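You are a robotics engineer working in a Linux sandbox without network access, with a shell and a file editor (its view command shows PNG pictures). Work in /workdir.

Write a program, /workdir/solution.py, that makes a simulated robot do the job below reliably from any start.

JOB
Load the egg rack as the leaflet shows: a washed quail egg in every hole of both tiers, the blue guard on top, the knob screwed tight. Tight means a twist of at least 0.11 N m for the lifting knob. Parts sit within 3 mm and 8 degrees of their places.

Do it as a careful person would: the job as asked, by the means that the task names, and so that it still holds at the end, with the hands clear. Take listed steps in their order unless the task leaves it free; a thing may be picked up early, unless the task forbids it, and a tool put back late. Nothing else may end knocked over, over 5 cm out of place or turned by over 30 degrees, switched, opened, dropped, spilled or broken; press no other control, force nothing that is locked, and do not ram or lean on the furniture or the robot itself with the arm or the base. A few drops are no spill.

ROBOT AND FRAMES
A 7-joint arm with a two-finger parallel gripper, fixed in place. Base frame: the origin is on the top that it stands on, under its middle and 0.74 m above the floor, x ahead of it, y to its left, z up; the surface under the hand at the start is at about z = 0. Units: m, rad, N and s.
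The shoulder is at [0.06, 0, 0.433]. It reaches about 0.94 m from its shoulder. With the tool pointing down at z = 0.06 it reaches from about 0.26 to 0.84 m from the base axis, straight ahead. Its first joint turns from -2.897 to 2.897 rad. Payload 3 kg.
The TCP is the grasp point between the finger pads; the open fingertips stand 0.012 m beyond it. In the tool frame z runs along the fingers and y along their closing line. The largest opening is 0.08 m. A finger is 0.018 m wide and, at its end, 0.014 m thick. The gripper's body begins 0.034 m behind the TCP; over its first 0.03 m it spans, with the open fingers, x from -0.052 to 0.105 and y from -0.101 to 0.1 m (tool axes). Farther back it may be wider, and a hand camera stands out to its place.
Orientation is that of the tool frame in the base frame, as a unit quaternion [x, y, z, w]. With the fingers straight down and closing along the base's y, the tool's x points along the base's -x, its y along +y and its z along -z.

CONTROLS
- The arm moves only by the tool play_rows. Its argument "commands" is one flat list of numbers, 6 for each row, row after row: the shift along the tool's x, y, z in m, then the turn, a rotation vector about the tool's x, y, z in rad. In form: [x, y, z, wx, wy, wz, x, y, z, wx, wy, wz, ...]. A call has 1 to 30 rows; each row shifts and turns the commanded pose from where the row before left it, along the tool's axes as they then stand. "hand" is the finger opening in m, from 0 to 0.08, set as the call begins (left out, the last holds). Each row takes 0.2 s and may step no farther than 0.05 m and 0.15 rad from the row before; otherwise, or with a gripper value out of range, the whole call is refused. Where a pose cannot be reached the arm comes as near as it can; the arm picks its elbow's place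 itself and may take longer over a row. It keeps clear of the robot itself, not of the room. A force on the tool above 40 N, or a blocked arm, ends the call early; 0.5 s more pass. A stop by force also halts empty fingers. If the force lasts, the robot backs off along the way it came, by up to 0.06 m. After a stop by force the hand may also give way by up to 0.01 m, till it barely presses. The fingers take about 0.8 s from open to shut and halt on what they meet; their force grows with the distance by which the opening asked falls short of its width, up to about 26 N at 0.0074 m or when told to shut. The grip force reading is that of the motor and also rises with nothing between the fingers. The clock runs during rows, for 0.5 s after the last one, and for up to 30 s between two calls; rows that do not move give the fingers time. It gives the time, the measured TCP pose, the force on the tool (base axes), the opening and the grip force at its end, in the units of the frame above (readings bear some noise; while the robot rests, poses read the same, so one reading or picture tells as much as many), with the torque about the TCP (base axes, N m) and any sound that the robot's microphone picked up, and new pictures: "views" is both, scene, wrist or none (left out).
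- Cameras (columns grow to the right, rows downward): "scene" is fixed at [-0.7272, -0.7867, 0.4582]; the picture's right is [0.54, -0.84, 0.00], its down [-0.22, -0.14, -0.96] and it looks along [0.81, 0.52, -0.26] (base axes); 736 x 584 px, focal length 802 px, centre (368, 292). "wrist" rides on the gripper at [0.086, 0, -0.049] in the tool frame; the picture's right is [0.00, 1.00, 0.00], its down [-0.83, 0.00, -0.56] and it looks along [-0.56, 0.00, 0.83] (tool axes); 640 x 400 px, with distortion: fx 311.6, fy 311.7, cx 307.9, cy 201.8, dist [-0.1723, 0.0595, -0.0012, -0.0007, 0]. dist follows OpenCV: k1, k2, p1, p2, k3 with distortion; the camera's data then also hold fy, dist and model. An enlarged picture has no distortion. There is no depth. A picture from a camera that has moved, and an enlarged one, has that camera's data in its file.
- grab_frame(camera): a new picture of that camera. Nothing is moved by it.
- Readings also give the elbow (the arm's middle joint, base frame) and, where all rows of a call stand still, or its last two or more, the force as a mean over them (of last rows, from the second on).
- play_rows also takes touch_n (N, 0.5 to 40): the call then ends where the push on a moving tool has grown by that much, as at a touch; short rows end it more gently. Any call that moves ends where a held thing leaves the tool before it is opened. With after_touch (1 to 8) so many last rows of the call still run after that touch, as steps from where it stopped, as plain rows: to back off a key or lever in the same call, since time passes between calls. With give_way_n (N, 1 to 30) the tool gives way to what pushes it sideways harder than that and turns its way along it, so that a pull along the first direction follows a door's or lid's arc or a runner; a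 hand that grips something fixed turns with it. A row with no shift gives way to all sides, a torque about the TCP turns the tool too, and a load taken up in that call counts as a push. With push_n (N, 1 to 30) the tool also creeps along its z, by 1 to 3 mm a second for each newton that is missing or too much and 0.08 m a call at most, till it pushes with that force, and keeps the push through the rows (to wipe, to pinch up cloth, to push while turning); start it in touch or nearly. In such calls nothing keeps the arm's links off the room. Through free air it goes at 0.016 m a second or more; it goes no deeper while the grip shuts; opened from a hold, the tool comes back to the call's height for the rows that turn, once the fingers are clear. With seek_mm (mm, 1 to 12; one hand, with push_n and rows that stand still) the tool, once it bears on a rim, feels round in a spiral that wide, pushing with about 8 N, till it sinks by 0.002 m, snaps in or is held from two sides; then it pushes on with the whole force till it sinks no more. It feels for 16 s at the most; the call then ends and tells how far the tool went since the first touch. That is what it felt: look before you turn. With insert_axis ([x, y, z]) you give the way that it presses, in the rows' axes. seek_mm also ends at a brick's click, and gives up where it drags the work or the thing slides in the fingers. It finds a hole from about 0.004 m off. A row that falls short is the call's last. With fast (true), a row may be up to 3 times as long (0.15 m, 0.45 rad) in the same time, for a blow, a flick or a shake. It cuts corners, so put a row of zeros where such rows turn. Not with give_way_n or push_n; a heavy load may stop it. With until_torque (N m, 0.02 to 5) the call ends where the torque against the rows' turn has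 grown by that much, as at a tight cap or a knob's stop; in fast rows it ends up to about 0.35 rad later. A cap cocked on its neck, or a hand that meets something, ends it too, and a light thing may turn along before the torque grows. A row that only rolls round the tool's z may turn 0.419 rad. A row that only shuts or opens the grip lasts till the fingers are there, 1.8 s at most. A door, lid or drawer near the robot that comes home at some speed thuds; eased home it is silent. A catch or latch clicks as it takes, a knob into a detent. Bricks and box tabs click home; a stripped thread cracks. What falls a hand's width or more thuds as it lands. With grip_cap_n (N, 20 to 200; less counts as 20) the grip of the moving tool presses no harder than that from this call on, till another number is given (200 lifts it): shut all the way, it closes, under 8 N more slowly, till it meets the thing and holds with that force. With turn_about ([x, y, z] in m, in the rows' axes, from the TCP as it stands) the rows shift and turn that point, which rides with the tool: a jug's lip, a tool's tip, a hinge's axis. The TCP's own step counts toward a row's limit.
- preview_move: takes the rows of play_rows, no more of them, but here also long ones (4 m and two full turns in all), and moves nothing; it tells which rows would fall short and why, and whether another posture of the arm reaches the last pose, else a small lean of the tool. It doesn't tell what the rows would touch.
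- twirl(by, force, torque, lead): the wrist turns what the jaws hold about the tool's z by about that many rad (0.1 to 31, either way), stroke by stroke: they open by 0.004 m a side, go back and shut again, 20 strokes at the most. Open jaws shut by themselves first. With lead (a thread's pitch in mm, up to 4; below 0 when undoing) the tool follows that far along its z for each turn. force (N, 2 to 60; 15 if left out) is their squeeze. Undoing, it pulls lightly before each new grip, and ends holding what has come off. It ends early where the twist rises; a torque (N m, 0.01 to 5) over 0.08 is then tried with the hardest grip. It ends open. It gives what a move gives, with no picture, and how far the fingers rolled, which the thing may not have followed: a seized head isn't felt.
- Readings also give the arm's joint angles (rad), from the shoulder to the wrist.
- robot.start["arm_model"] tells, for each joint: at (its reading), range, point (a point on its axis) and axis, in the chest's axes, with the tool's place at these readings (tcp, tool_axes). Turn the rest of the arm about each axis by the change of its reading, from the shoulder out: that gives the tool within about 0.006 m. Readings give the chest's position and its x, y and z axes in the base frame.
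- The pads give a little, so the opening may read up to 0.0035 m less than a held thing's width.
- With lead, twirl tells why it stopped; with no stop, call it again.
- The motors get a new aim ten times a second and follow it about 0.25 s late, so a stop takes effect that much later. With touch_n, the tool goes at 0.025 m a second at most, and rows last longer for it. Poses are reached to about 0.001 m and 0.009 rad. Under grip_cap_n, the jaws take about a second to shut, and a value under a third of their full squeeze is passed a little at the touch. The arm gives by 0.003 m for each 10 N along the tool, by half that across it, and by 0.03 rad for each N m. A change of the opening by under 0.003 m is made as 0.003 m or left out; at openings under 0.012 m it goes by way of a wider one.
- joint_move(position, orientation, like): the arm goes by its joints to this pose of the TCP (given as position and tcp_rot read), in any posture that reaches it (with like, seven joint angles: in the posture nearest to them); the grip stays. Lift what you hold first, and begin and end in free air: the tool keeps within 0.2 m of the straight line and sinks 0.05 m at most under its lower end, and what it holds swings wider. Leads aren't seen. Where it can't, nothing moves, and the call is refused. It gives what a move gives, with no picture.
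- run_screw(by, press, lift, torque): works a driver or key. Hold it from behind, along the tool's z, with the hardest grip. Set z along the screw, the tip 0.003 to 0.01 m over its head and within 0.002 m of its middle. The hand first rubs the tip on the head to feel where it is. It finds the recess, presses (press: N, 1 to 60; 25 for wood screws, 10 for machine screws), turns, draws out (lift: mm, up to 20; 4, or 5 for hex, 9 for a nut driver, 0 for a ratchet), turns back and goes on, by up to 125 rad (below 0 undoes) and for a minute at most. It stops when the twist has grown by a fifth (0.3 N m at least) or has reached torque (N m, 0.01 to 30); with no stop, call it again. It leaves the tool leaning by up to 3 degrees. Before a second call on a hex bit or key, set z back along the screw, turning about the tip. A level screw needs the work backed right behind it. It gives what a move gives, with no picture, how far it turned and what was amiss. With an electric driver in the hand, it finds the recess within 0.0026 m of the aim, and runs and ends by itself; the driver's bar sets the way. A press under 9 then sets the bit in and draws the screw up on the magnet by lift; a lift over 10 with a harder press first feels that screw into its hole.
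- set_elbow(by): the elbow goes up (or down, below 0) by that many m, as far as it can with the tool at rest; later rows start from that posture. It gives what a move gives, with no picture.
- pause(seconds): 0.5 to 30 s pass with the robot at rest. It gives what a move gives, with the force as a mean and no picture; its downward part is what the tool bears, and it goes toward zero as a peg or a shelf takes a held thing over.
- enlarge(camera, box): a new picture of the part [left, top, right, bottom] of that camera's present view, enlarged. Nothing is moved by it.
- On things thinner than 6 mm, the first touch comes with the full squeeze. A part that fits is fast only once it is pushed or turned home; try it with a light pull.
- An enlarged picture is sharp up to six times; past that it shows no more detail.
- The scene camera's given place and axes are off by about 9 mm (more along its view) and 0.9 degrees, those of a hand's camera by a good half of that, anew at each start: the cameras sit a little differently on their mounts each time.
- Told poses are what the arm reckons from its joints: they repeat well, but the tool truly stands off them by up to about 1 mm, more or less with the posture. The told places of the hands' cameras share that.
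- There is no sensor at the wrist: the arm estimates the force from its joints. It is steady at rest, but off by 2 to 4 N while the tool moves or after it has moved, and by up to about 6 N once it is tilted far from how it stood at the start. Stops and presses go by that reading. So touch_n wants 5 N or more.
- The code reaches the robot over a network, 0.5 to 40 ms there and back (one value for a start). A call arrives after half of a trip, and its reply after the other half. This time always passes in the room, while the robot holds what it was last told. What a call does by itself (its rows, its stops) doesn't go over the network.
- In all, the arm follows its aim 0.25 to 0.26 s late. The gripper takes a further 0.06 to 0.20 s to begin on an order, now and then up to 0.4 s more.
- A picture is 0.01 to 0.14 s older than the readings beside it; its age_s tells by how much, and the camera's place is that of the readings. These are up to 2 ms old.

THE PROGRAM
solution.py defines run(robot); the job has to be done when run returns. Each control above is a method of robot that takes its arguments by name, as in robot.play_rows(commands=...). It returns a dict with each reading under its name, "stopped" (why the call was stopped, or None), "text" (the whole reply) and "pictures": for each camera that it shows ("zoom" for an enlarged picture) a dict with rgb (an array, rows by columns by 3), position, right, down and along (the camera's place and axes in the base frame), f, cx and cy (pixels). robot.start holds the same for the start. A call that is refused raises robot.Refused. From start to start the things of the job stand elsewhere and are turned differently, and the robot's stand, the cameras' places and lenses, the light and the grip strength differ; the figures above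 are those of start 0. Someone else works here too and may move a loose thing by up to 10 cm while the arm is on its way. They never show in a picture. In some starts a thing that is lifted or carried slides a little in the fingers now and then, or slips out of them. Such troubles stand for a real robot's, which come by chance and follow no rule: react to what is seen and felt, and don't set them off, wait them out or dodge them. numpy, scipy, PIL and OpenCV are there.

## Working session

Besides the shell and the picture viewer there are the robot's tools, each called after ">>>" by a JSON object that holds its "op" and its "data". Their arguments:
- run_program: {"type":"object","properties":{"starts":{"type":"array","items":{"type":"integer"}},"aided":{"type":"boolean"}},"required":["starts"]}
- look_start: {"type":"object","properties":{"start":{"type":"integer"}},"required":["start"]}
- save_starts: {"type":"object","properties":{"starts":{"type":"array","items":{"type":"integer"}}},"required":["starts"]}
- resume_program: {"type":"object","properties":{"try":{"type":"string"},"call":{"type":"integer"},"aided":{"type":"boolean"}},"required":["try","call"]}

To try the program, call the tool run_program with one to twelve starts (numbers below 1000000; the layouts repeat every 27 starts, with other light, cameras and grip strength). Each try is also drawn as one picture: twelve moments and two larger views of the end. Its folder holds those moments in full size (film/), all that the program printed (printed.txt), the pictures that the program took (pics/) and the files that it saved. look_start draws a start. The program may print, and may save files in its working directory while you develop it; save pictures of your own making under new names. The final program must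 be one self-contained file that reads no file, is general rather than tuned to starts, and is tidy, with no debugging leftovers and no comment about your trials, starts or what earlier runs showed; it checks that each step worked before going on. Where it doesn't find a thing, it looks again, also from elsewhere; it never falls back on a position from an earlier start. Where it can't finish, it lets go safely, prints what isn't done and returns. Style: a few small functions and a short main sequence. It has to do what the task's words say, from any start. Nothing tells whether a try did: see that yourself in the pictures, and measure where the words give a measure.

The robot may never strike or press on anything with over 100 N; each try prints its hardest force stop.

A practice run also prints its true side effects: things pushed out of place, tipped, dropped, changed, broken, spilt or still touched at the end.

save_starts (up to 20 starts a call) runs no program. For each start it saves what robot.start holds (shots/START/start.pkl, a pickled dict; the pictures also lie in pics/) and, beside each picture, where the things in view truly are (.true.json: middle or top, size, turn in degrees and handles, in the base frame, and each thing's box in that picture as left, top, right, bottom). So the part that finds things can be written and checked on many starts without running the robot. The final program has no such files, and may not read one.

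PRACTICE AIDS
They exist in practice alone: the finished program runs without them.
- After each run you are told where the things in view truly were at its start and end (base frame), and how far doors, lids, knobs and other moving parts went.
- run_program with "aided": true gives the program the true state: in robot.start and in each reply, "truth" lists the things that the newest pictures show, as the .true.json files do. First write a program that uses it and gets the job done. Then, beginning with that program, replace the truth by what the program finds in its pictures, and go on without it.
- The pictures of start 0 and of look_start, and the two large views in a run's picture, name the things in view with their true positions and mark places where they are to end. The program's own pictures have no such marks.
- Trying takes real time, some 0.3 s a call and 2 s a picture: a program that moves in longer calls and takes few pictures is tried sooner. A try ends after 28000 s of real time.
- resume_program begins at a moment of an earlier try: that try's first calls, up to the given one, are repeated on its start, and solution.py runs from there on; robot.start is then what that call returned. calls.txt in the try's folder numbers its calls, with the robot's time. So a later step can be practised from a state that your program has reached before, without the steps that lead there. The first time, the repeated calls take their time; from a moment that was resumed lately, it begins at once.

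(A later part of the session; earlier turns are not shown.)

View /workdir/v/s1.png

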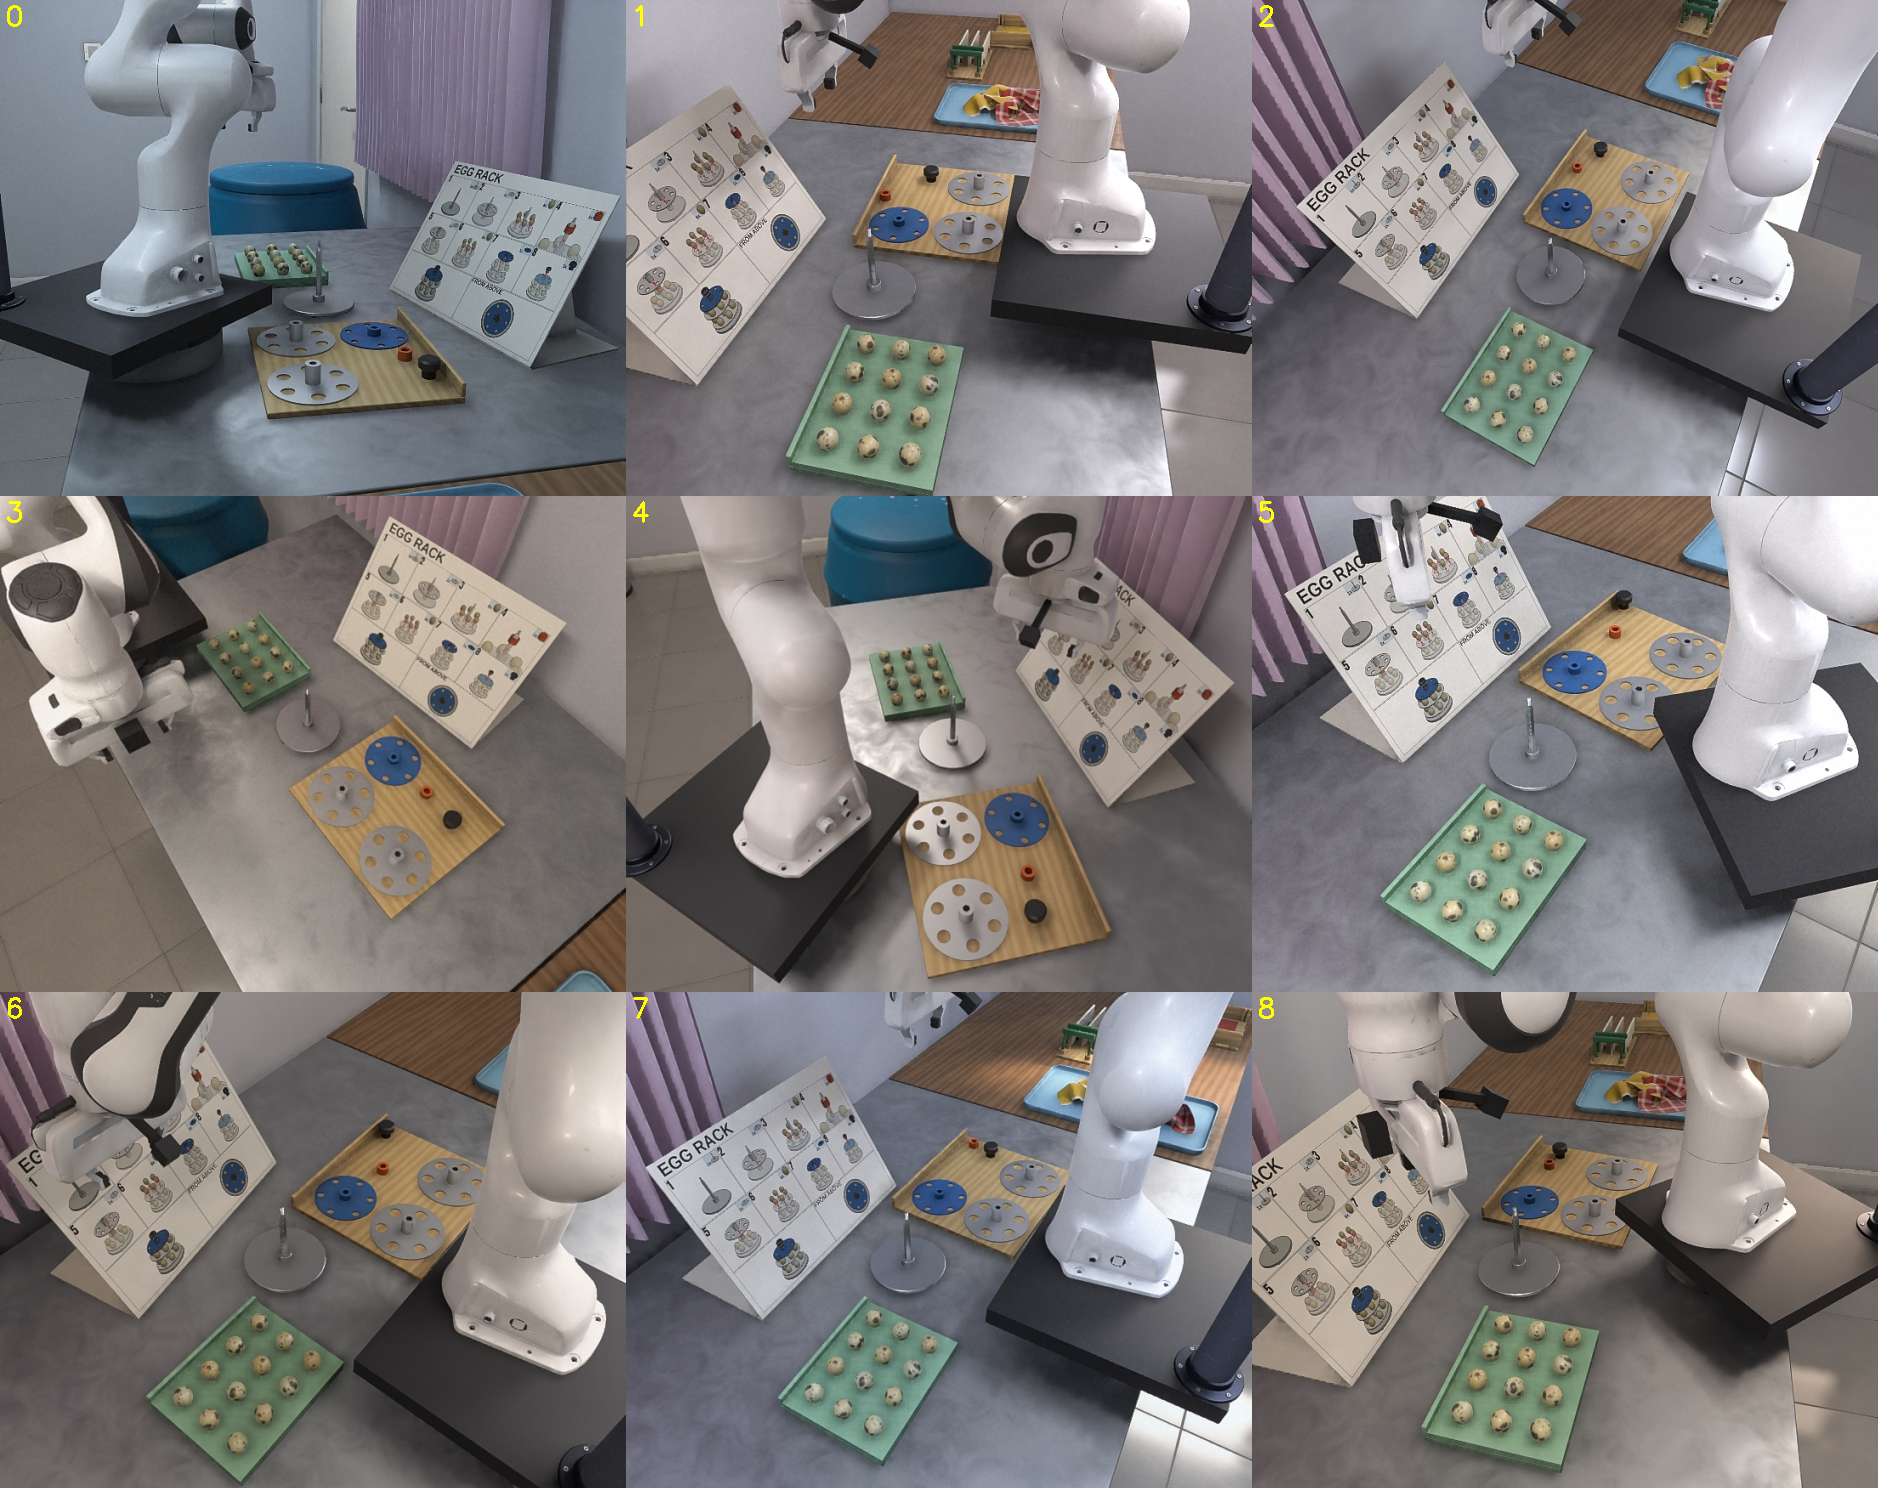

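View /workdir/v/s2.png

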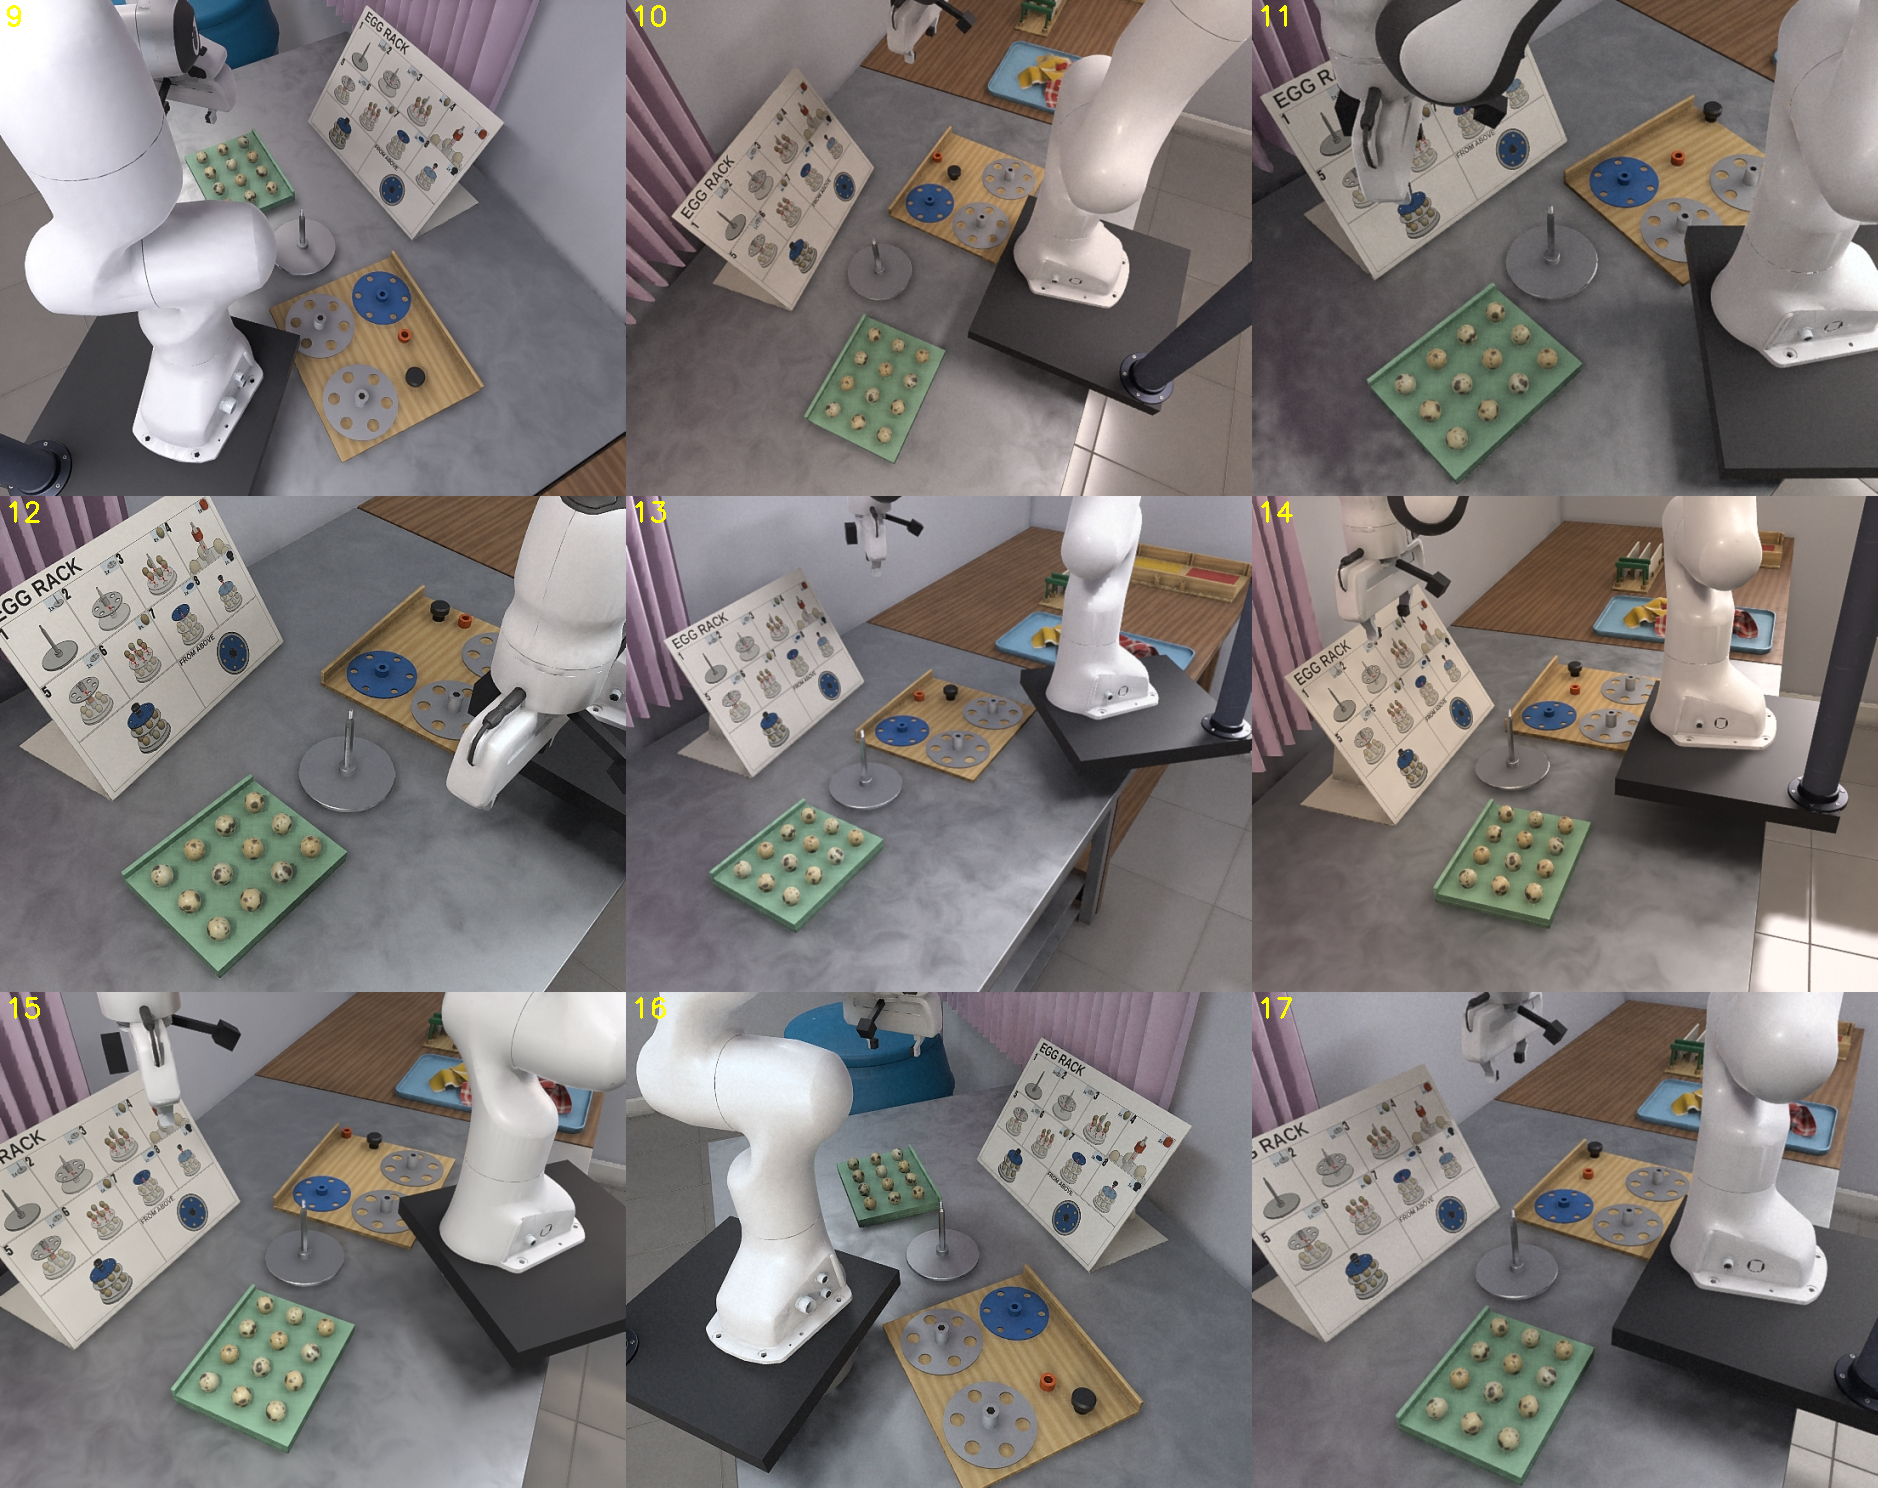

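View /workdir/v/s3.png

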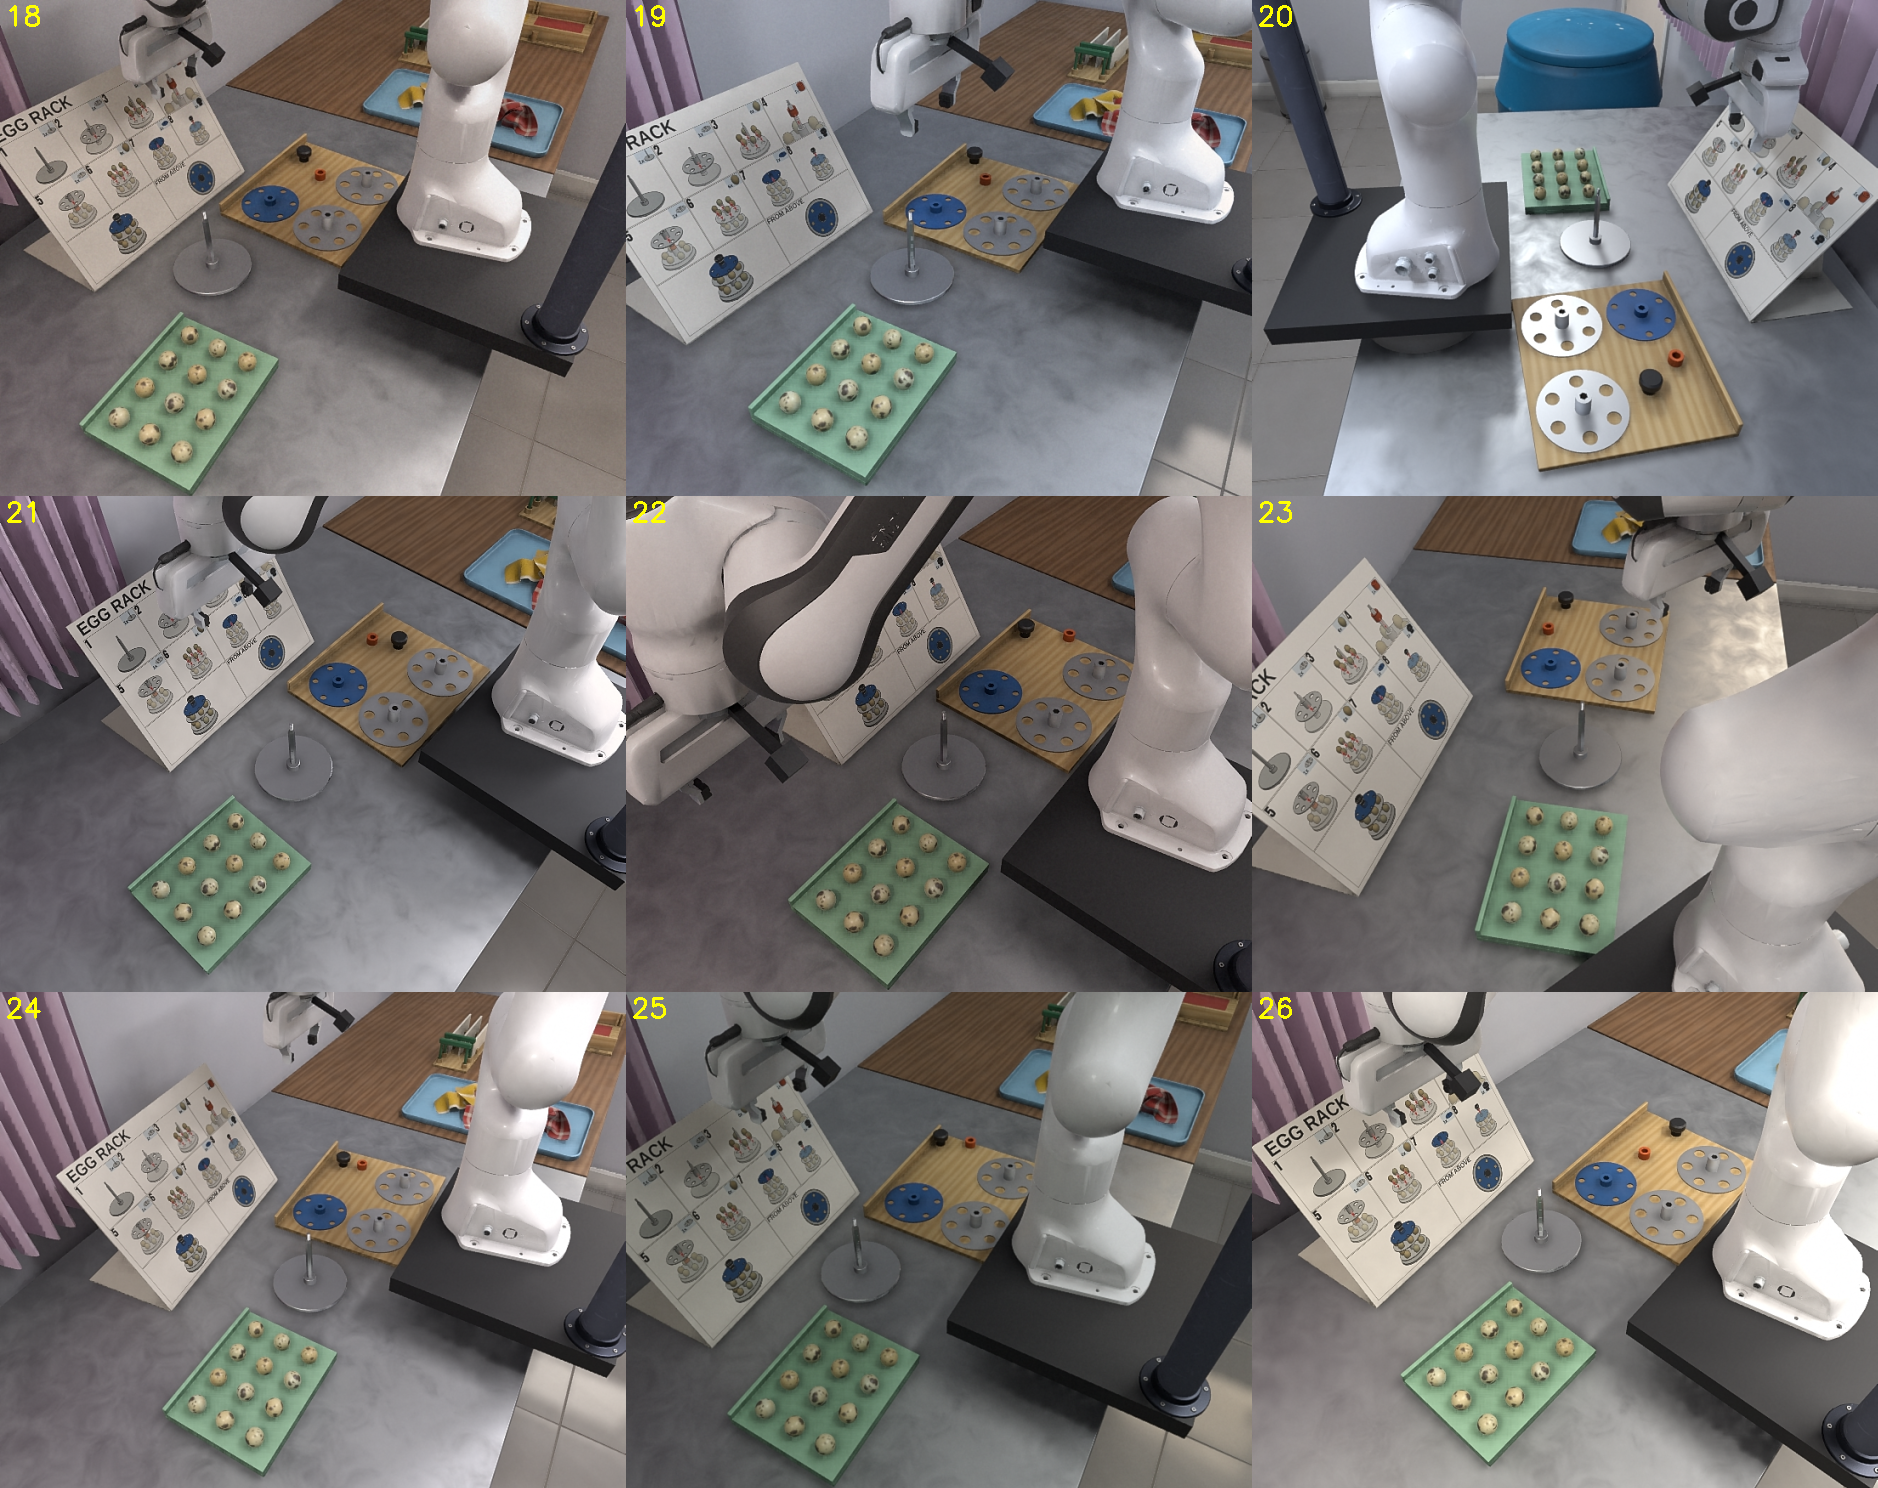

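View /workdir/v/w1.png

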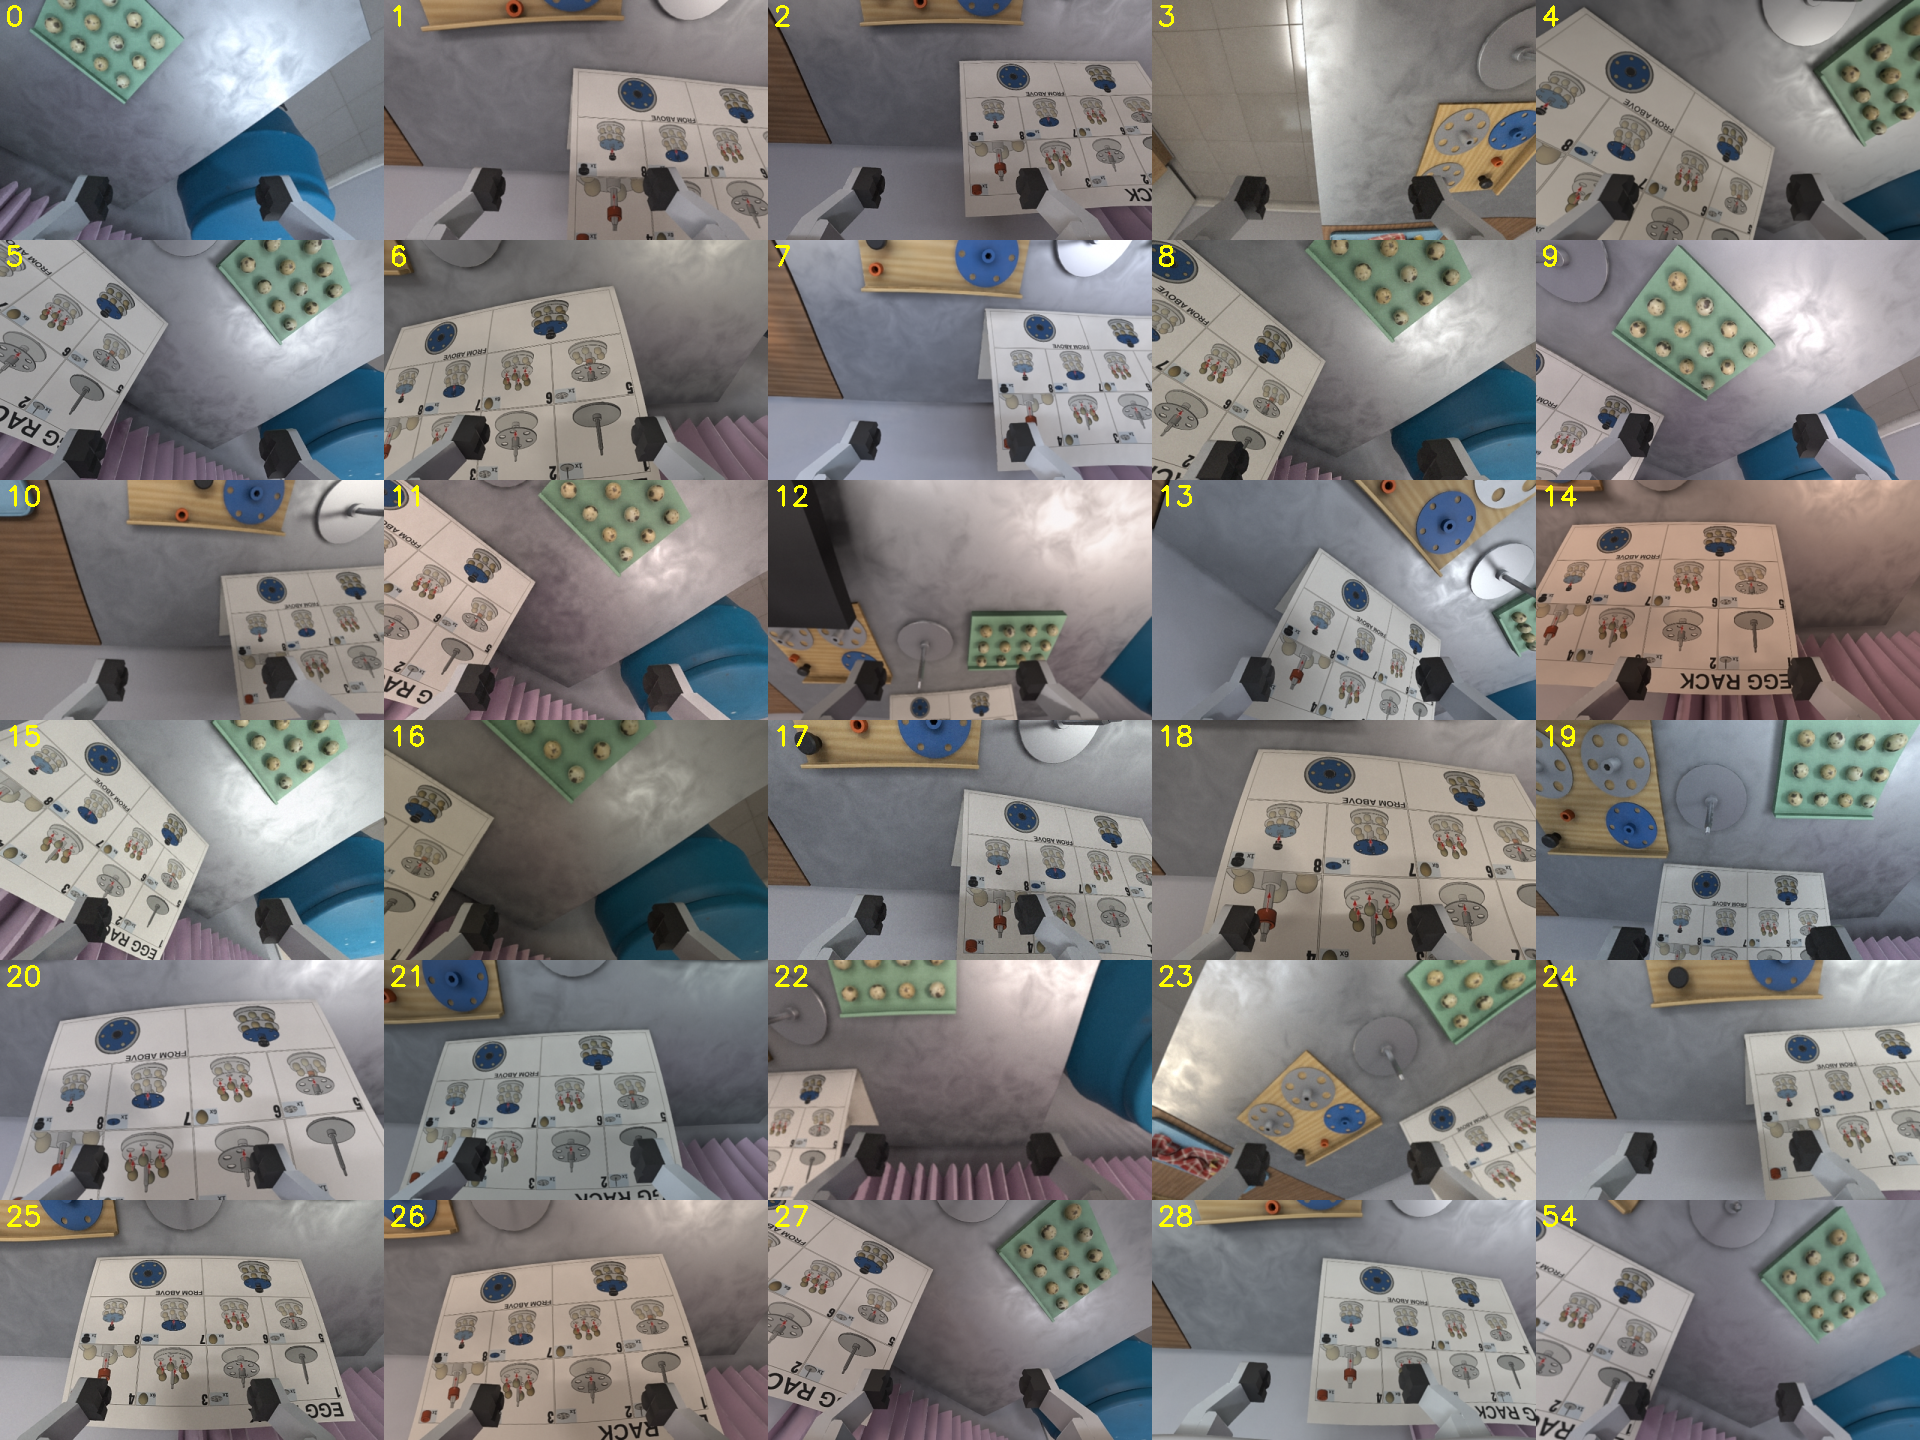

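```bash
cd /workdir; cat > solution.py <<'E'
def run(robot):
    for box in ([520,185,640,290],[620,200,736,310],[480,260,600,370],[570,270,700,400],[300,365,430,480],[400,365,540,465],[330,275,425,378]):
        r=robot.enlarge(camera='scene',box=box)
        print(r['text'], {k:(v if k!='rgb' else v.shape) for k,v in r['pictures']['zoom'].items()})
    print([x for x in dir(robot) if not x.startswith('_')])
    print(robot.start.get('truth'))
E
```

```text
(no output)
```

>>> {"op": "run_program", "data": {"starts": [0], "aided": true}}

```text
start 0: the program ran to its end; ended at 0 s after 7 calls; force stops 0; side effects: none; picture: runs/003_start0/film.png
truly, at the start (base frame, m): egg rack foot middle [0.339, -0.101, 0.067], turned -126.0 degrees; egg tier middle [0.151, -0.176, 0.027], turned -137.0 degrees; washed quail egg middle [0.489, 0.186, 0.03], turned -135.0 degrees; washed quail egg middle [0.453, 0.15, 0.03], turned -45.0 degrees; washed quail egg middle [0.416, 0.113, 0.03], turned 45.0 degrees; washed quail egg middle [0.379, 0.076, 0.03], turned 135.0 degrees; washed quail egg middle [0.526, 0.15, 0.03], turned -135.0 degrees; washed quail egg middle [0.489, 0.113, 0.03], turned -45.0 degrees; egg tier middle [0.034, -0.286, 0.027], turned -137.0 degrees; washed quail egg middle [0.453, 0.076, 0.03], turned 45.0 degrees; washed quail egg middle [0.416, 0.04, 0.03], turned 135.0 degrees; washed quail egg middle [0.563, 0.113, 0.03], turned -135.0 degrees; washed quail egg middle [0.526, 0.076, 0.03], turned -45.0 degrees; washed quail egg middle [0.489, 0.04, 0.03], turned 45.0 degrees; washed quail egg middle [0.452, 0.003, 0.03], turned 135.0 degrees; orange spacer middle [0.188, -0.359, 0.018], turned 49.0 degrees
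truly, at the end (base frame, m): egg rack foot middle [0.339, -0.101, 0.067], turned -126.0 degrees; egg tier middle [0.151, -0.176, 0.027], turned -137.0 degrees; washed quail egg middle [0.489, 0.186, 0.03], turned -135.0 degrees; washed quail egg middle [0.453, 0.15, 0.03], turned -45.0 degrees; washed quail egg middle [0.416, 0.113, 0.03], turned 45.0 degrees; washed quail egg middle [0.379, 0.076, 0.03], turned 135.0 degrees; washed quail egg middle [0.526, 0.15, 0.03], turned -135.0 degrees; washed quail egg middle [0.489, 0.113, 0.03], turned -45.0 degrees; egg tier middle [0.034, -0.286, 0.027], turned -137.0 degrees; washed quail egg middle [0.453, 0.076, 0.03], turned 45.0 degrees; washed quail egg middle [0.416, 0.04, 0.03], turned 135.0 degrees; washed quail egg middle [0.563, 0.113, 0.03], turned -135.0 degrees; washed quail egg middle [0.526, 0.076, 0.03], turned -45.0 degrees; washed quail egg middle [0.489, 0.04, 0.03], turned 45.0 degrees; washed quail egg middle [0.452, 0.003, 0.03], turned 135.0 degrees; orange spacer middle [0.188, -0.359, 0.018], turned 49.0 degrees
 -0.9648]), 'along': array([ 0.8108,  0.523 , -0.263 ]), 'f': 4548.8, 'cx': 314.1, 'cy': 96.4, 'age_s': 0.023, 'rgb': (584, 736, 3)}
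['Refused', 'start']
[{'name': 'egg rack foot', 'centre': [0.339, -0.101, 0.067], 'size': [0.14, 0.14, 0.134], 'yaw': -126.0, 'tilt': 0, 'foot_top_z': [0.0, 0.134]}, {'name': 'egg tier', 'centre': [0.151, -0.176, 0.027], 'size': [0.131, 0.133, 0.033], 'yaw': -137.0, 'tilt': 0, 'foot_top_z': [0.01, 0.043]}, {'name': 'washed quail egg', 'centre': [0.489, 0.186, 0.03], 'size': [0.027, 0.027, 0.034], 'yaw': -135.0, 'tilt': 0, 'foot_top_z': [0.013, 0.047]}, {'name': 'washed quail egg', 'centre': [0.453, 0.15, 0.03], 'size': [0.027, 0.027, 0.034], 'yaw': -45.0, 'tilt': 0, 'foot_top_z': [0.013, 0.047]}, {'name': 'washed quail egg', 'centre': [0.416, 0.113, 0.03], 'size': [0.027, 0.027, 0.034], 'yaw': 45.0, 'tilt': 0, 'foot_top_z': [0.013, 0.047]}, {'name': 'washed quail egg', 'centre': [0.379, 0.076, 0.03], 'size': [0.027, 0.027, 0.034], 'yaw': 135.0, 'tilt': 0, 'foot_top_z': [0.013, 0.047]}, {'name': 'washed quail egg', 'centre': [0.526, 0.15, 0.03], 'size': [0.027, 0.027, 0.034], 'yaw': -135.0, 'tilt': 0, 'foot_top_z': [0.013, 0.047]}, {'name': 'washed quail egg', 'centre': [0.489, 0.113, 0.03], 'size': [0.027, 0.027, 0.034], 'yaw': -45.0, 'tilt': 0, 'foot_top_z': [0.013, 0.047]}, {'name': 'egg tier', 'centre': [0.034, -0.286, 0.027], 'size': [0.131, 0.133, 0.033], 'yaw': -137.0, 'tilt': 0, 'foot_top_z': [0.01, 0.043]}, {'name': 'washed quail egg', 'centre': [0.453, 0.076, 0.03], 'size': [0.027, 0.027, 0.034], 'yaw': 45.0, 'tilt': 0, 'foot_top_z': [0.013, 0.047]}, {'name': 'washed quail egg', 'centre': [0.416, 0.04, 0.03], 'size': [0.027, 0.027, 0.034], 'yaw': 135.0, 'tilt': 0, 'foot_top_z': [0.013, 0.047]}, {'name': 'washed quail egg', 'centre': [0.563, 0.113, 0.03], 'size': [0.027, 0.027, 0.034], 'yaw': -135.0, 'tilt': 0, 'foot_top_z': [0.013, 0.047]}, {'name': 'washed quail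 egg', 'centre': [0.526, 0.076, 0.03], 'size': [0.027, 0.027, 0.034], 'yaw': -45.0, 'tilt': 0, 'foot_top_z': [0.013, 0.047]}, {'name': 'washed quail egg', 'centre': [0.489, 0.04, 0.03], 'size': [0.027, 0.027, 0.034], 'yaw': 45.0, 'tilt': 0, 'foot_top_z': [0.013, 0.047]}, {'name': 'washed quail egg', 'centre': [0.452, 0.003, 0.03], 'size': [0.027, 0.027, 0.034], 'yaw': 135.0, 'tilt': 0, 'foot_top_z': [0.013, 0.047]}, {'name': 'orange spacer', 'centre': [0.188, -0.359, 0.018], 'size': [0.023, 0.022, 0.016], 'yaw': 49.0, 'tilt': 0, 'foot_top_z': [0.01, 0.026]}]
```

```bash
cd /workdir; ls -R runs | head -50; cat runs/003_start0/calls.txt; head -c 900 runs/003_start0/printed.txt; python3 -c "
import cv2,glob,numpy as np
fs=sorted(glob.glob('runs/003_start0/pics/*zoom*.png'));print(fs)
ims=[cv2.imread(f) for f in fs];print([i.shape for i in ims])
def pad(i):
    o=np.zeros((600,740,3),np.uint8);h,w=i.shape[:2];o[:min(h,600),:min(w,740)]=i[:600,:740];return o
ims=[pad(i) for i in ims]
cv2.imwrite('v/a.png',np.vstack([np.hstack(ims[:2]),np.hstack(ims[2:4])]))
cv2.imwrite('v/b.png',np.hstack(ims[4:]))
"
```

```text
runs:
003_start0

runs/003_start0:
calls.txt
film
film.png
pics
printed.txt
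solution.py

runs/003_start0/film:
00_0s.png
01_0s.png
02_0s.png
03_0s.png
04_0s.png
05_0s.png
06_0s.png
07_0s.png
08_0s.png
09_0s.png
10_0s.png
11_0s.png

runs/003_start0/pics:
000_scene.json
000_scene.png
000_wrist.json
000_wrist.png
001_zoom.json
001_zoom.png
002_zoom.json
002_zoom.png
003_zoom.json
003_zoom.png
004_zoom.json
004_zoom.png
005_zoom.json
005_zoom.png
006_zoom.json
006_zoom.png
007_zoom.json
007_zoom.png
1 0.0 s enlarge
2 0.1 s enlarge
3 0.1 s enlarge
4 0.1 s enlarge
5 0.2 s enlarge
6 0.2 s enlarge
7 0.2 s enlarge
5.56 times; it has an f, cx and cy of its own {'position': array([-0.7272, -0.7867,  0.4582]), 'right': array([ 0.542 , -0.8403,  0.    ]), 'down': array([-0.221 , -0.1425, -0.9648]), 'along': array([ 0.8108,  0.523 , -0.263 ]), 'f': 4462.1, 'cx': -811.1, 'cy': 595.1, 'age_s': 0.024, 'rgb': (584, 736, 3)}
5.31 times; it has an f, cx and cy of its own {'position': array([-0.7272, -0.7867,  0.4582]), 'right': array([ 0.542 , -0.8403,  0.    ]), 'down': array([-0.221 , -0.1425, -0.9648]), 'along': array([ 0.8108,  0.523 , -0.263 ]), 'f': 4259.3, 'cx': -1217.7, 'cy': 488.4, 'age_s': 0.03, 'rgb': (584, 736, 3)}
5.31 times; it has an f, cx and cy of its own {'position': array([-0.7272, -0.7867,  0.4582]), 'right': array([ 0.542 , -0.8403,  0.    ]), 'down': array([-0.221 , -0.1425, -0.9648]), 'along': array([ 0.8108,  0.523 , -0.263 ]), 'f': 4259.3, 'cx': -545.2, 'cy': 169.9, 'age_s': 0.037, '['runs/003_start0/pics/001_zoom.png', 'runs/003_start0/pics/002_zoom.png', 'runs/003_start0/pics/003_zoom.png', 'runs/003_start0/pics/004_zoom.png', 'runs/003_start0/pics/005_zoom.png', 'runs/003_start0/pics/006_zoom.png', 'runs/003_start0/pics/007_zoom.png']
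[(584, 736, 3), (584, 736, 3), (584, 736, 3), (584, 736, 3), (584, 736, 3), (584, 736, 3), (584, 736, 3)]
```

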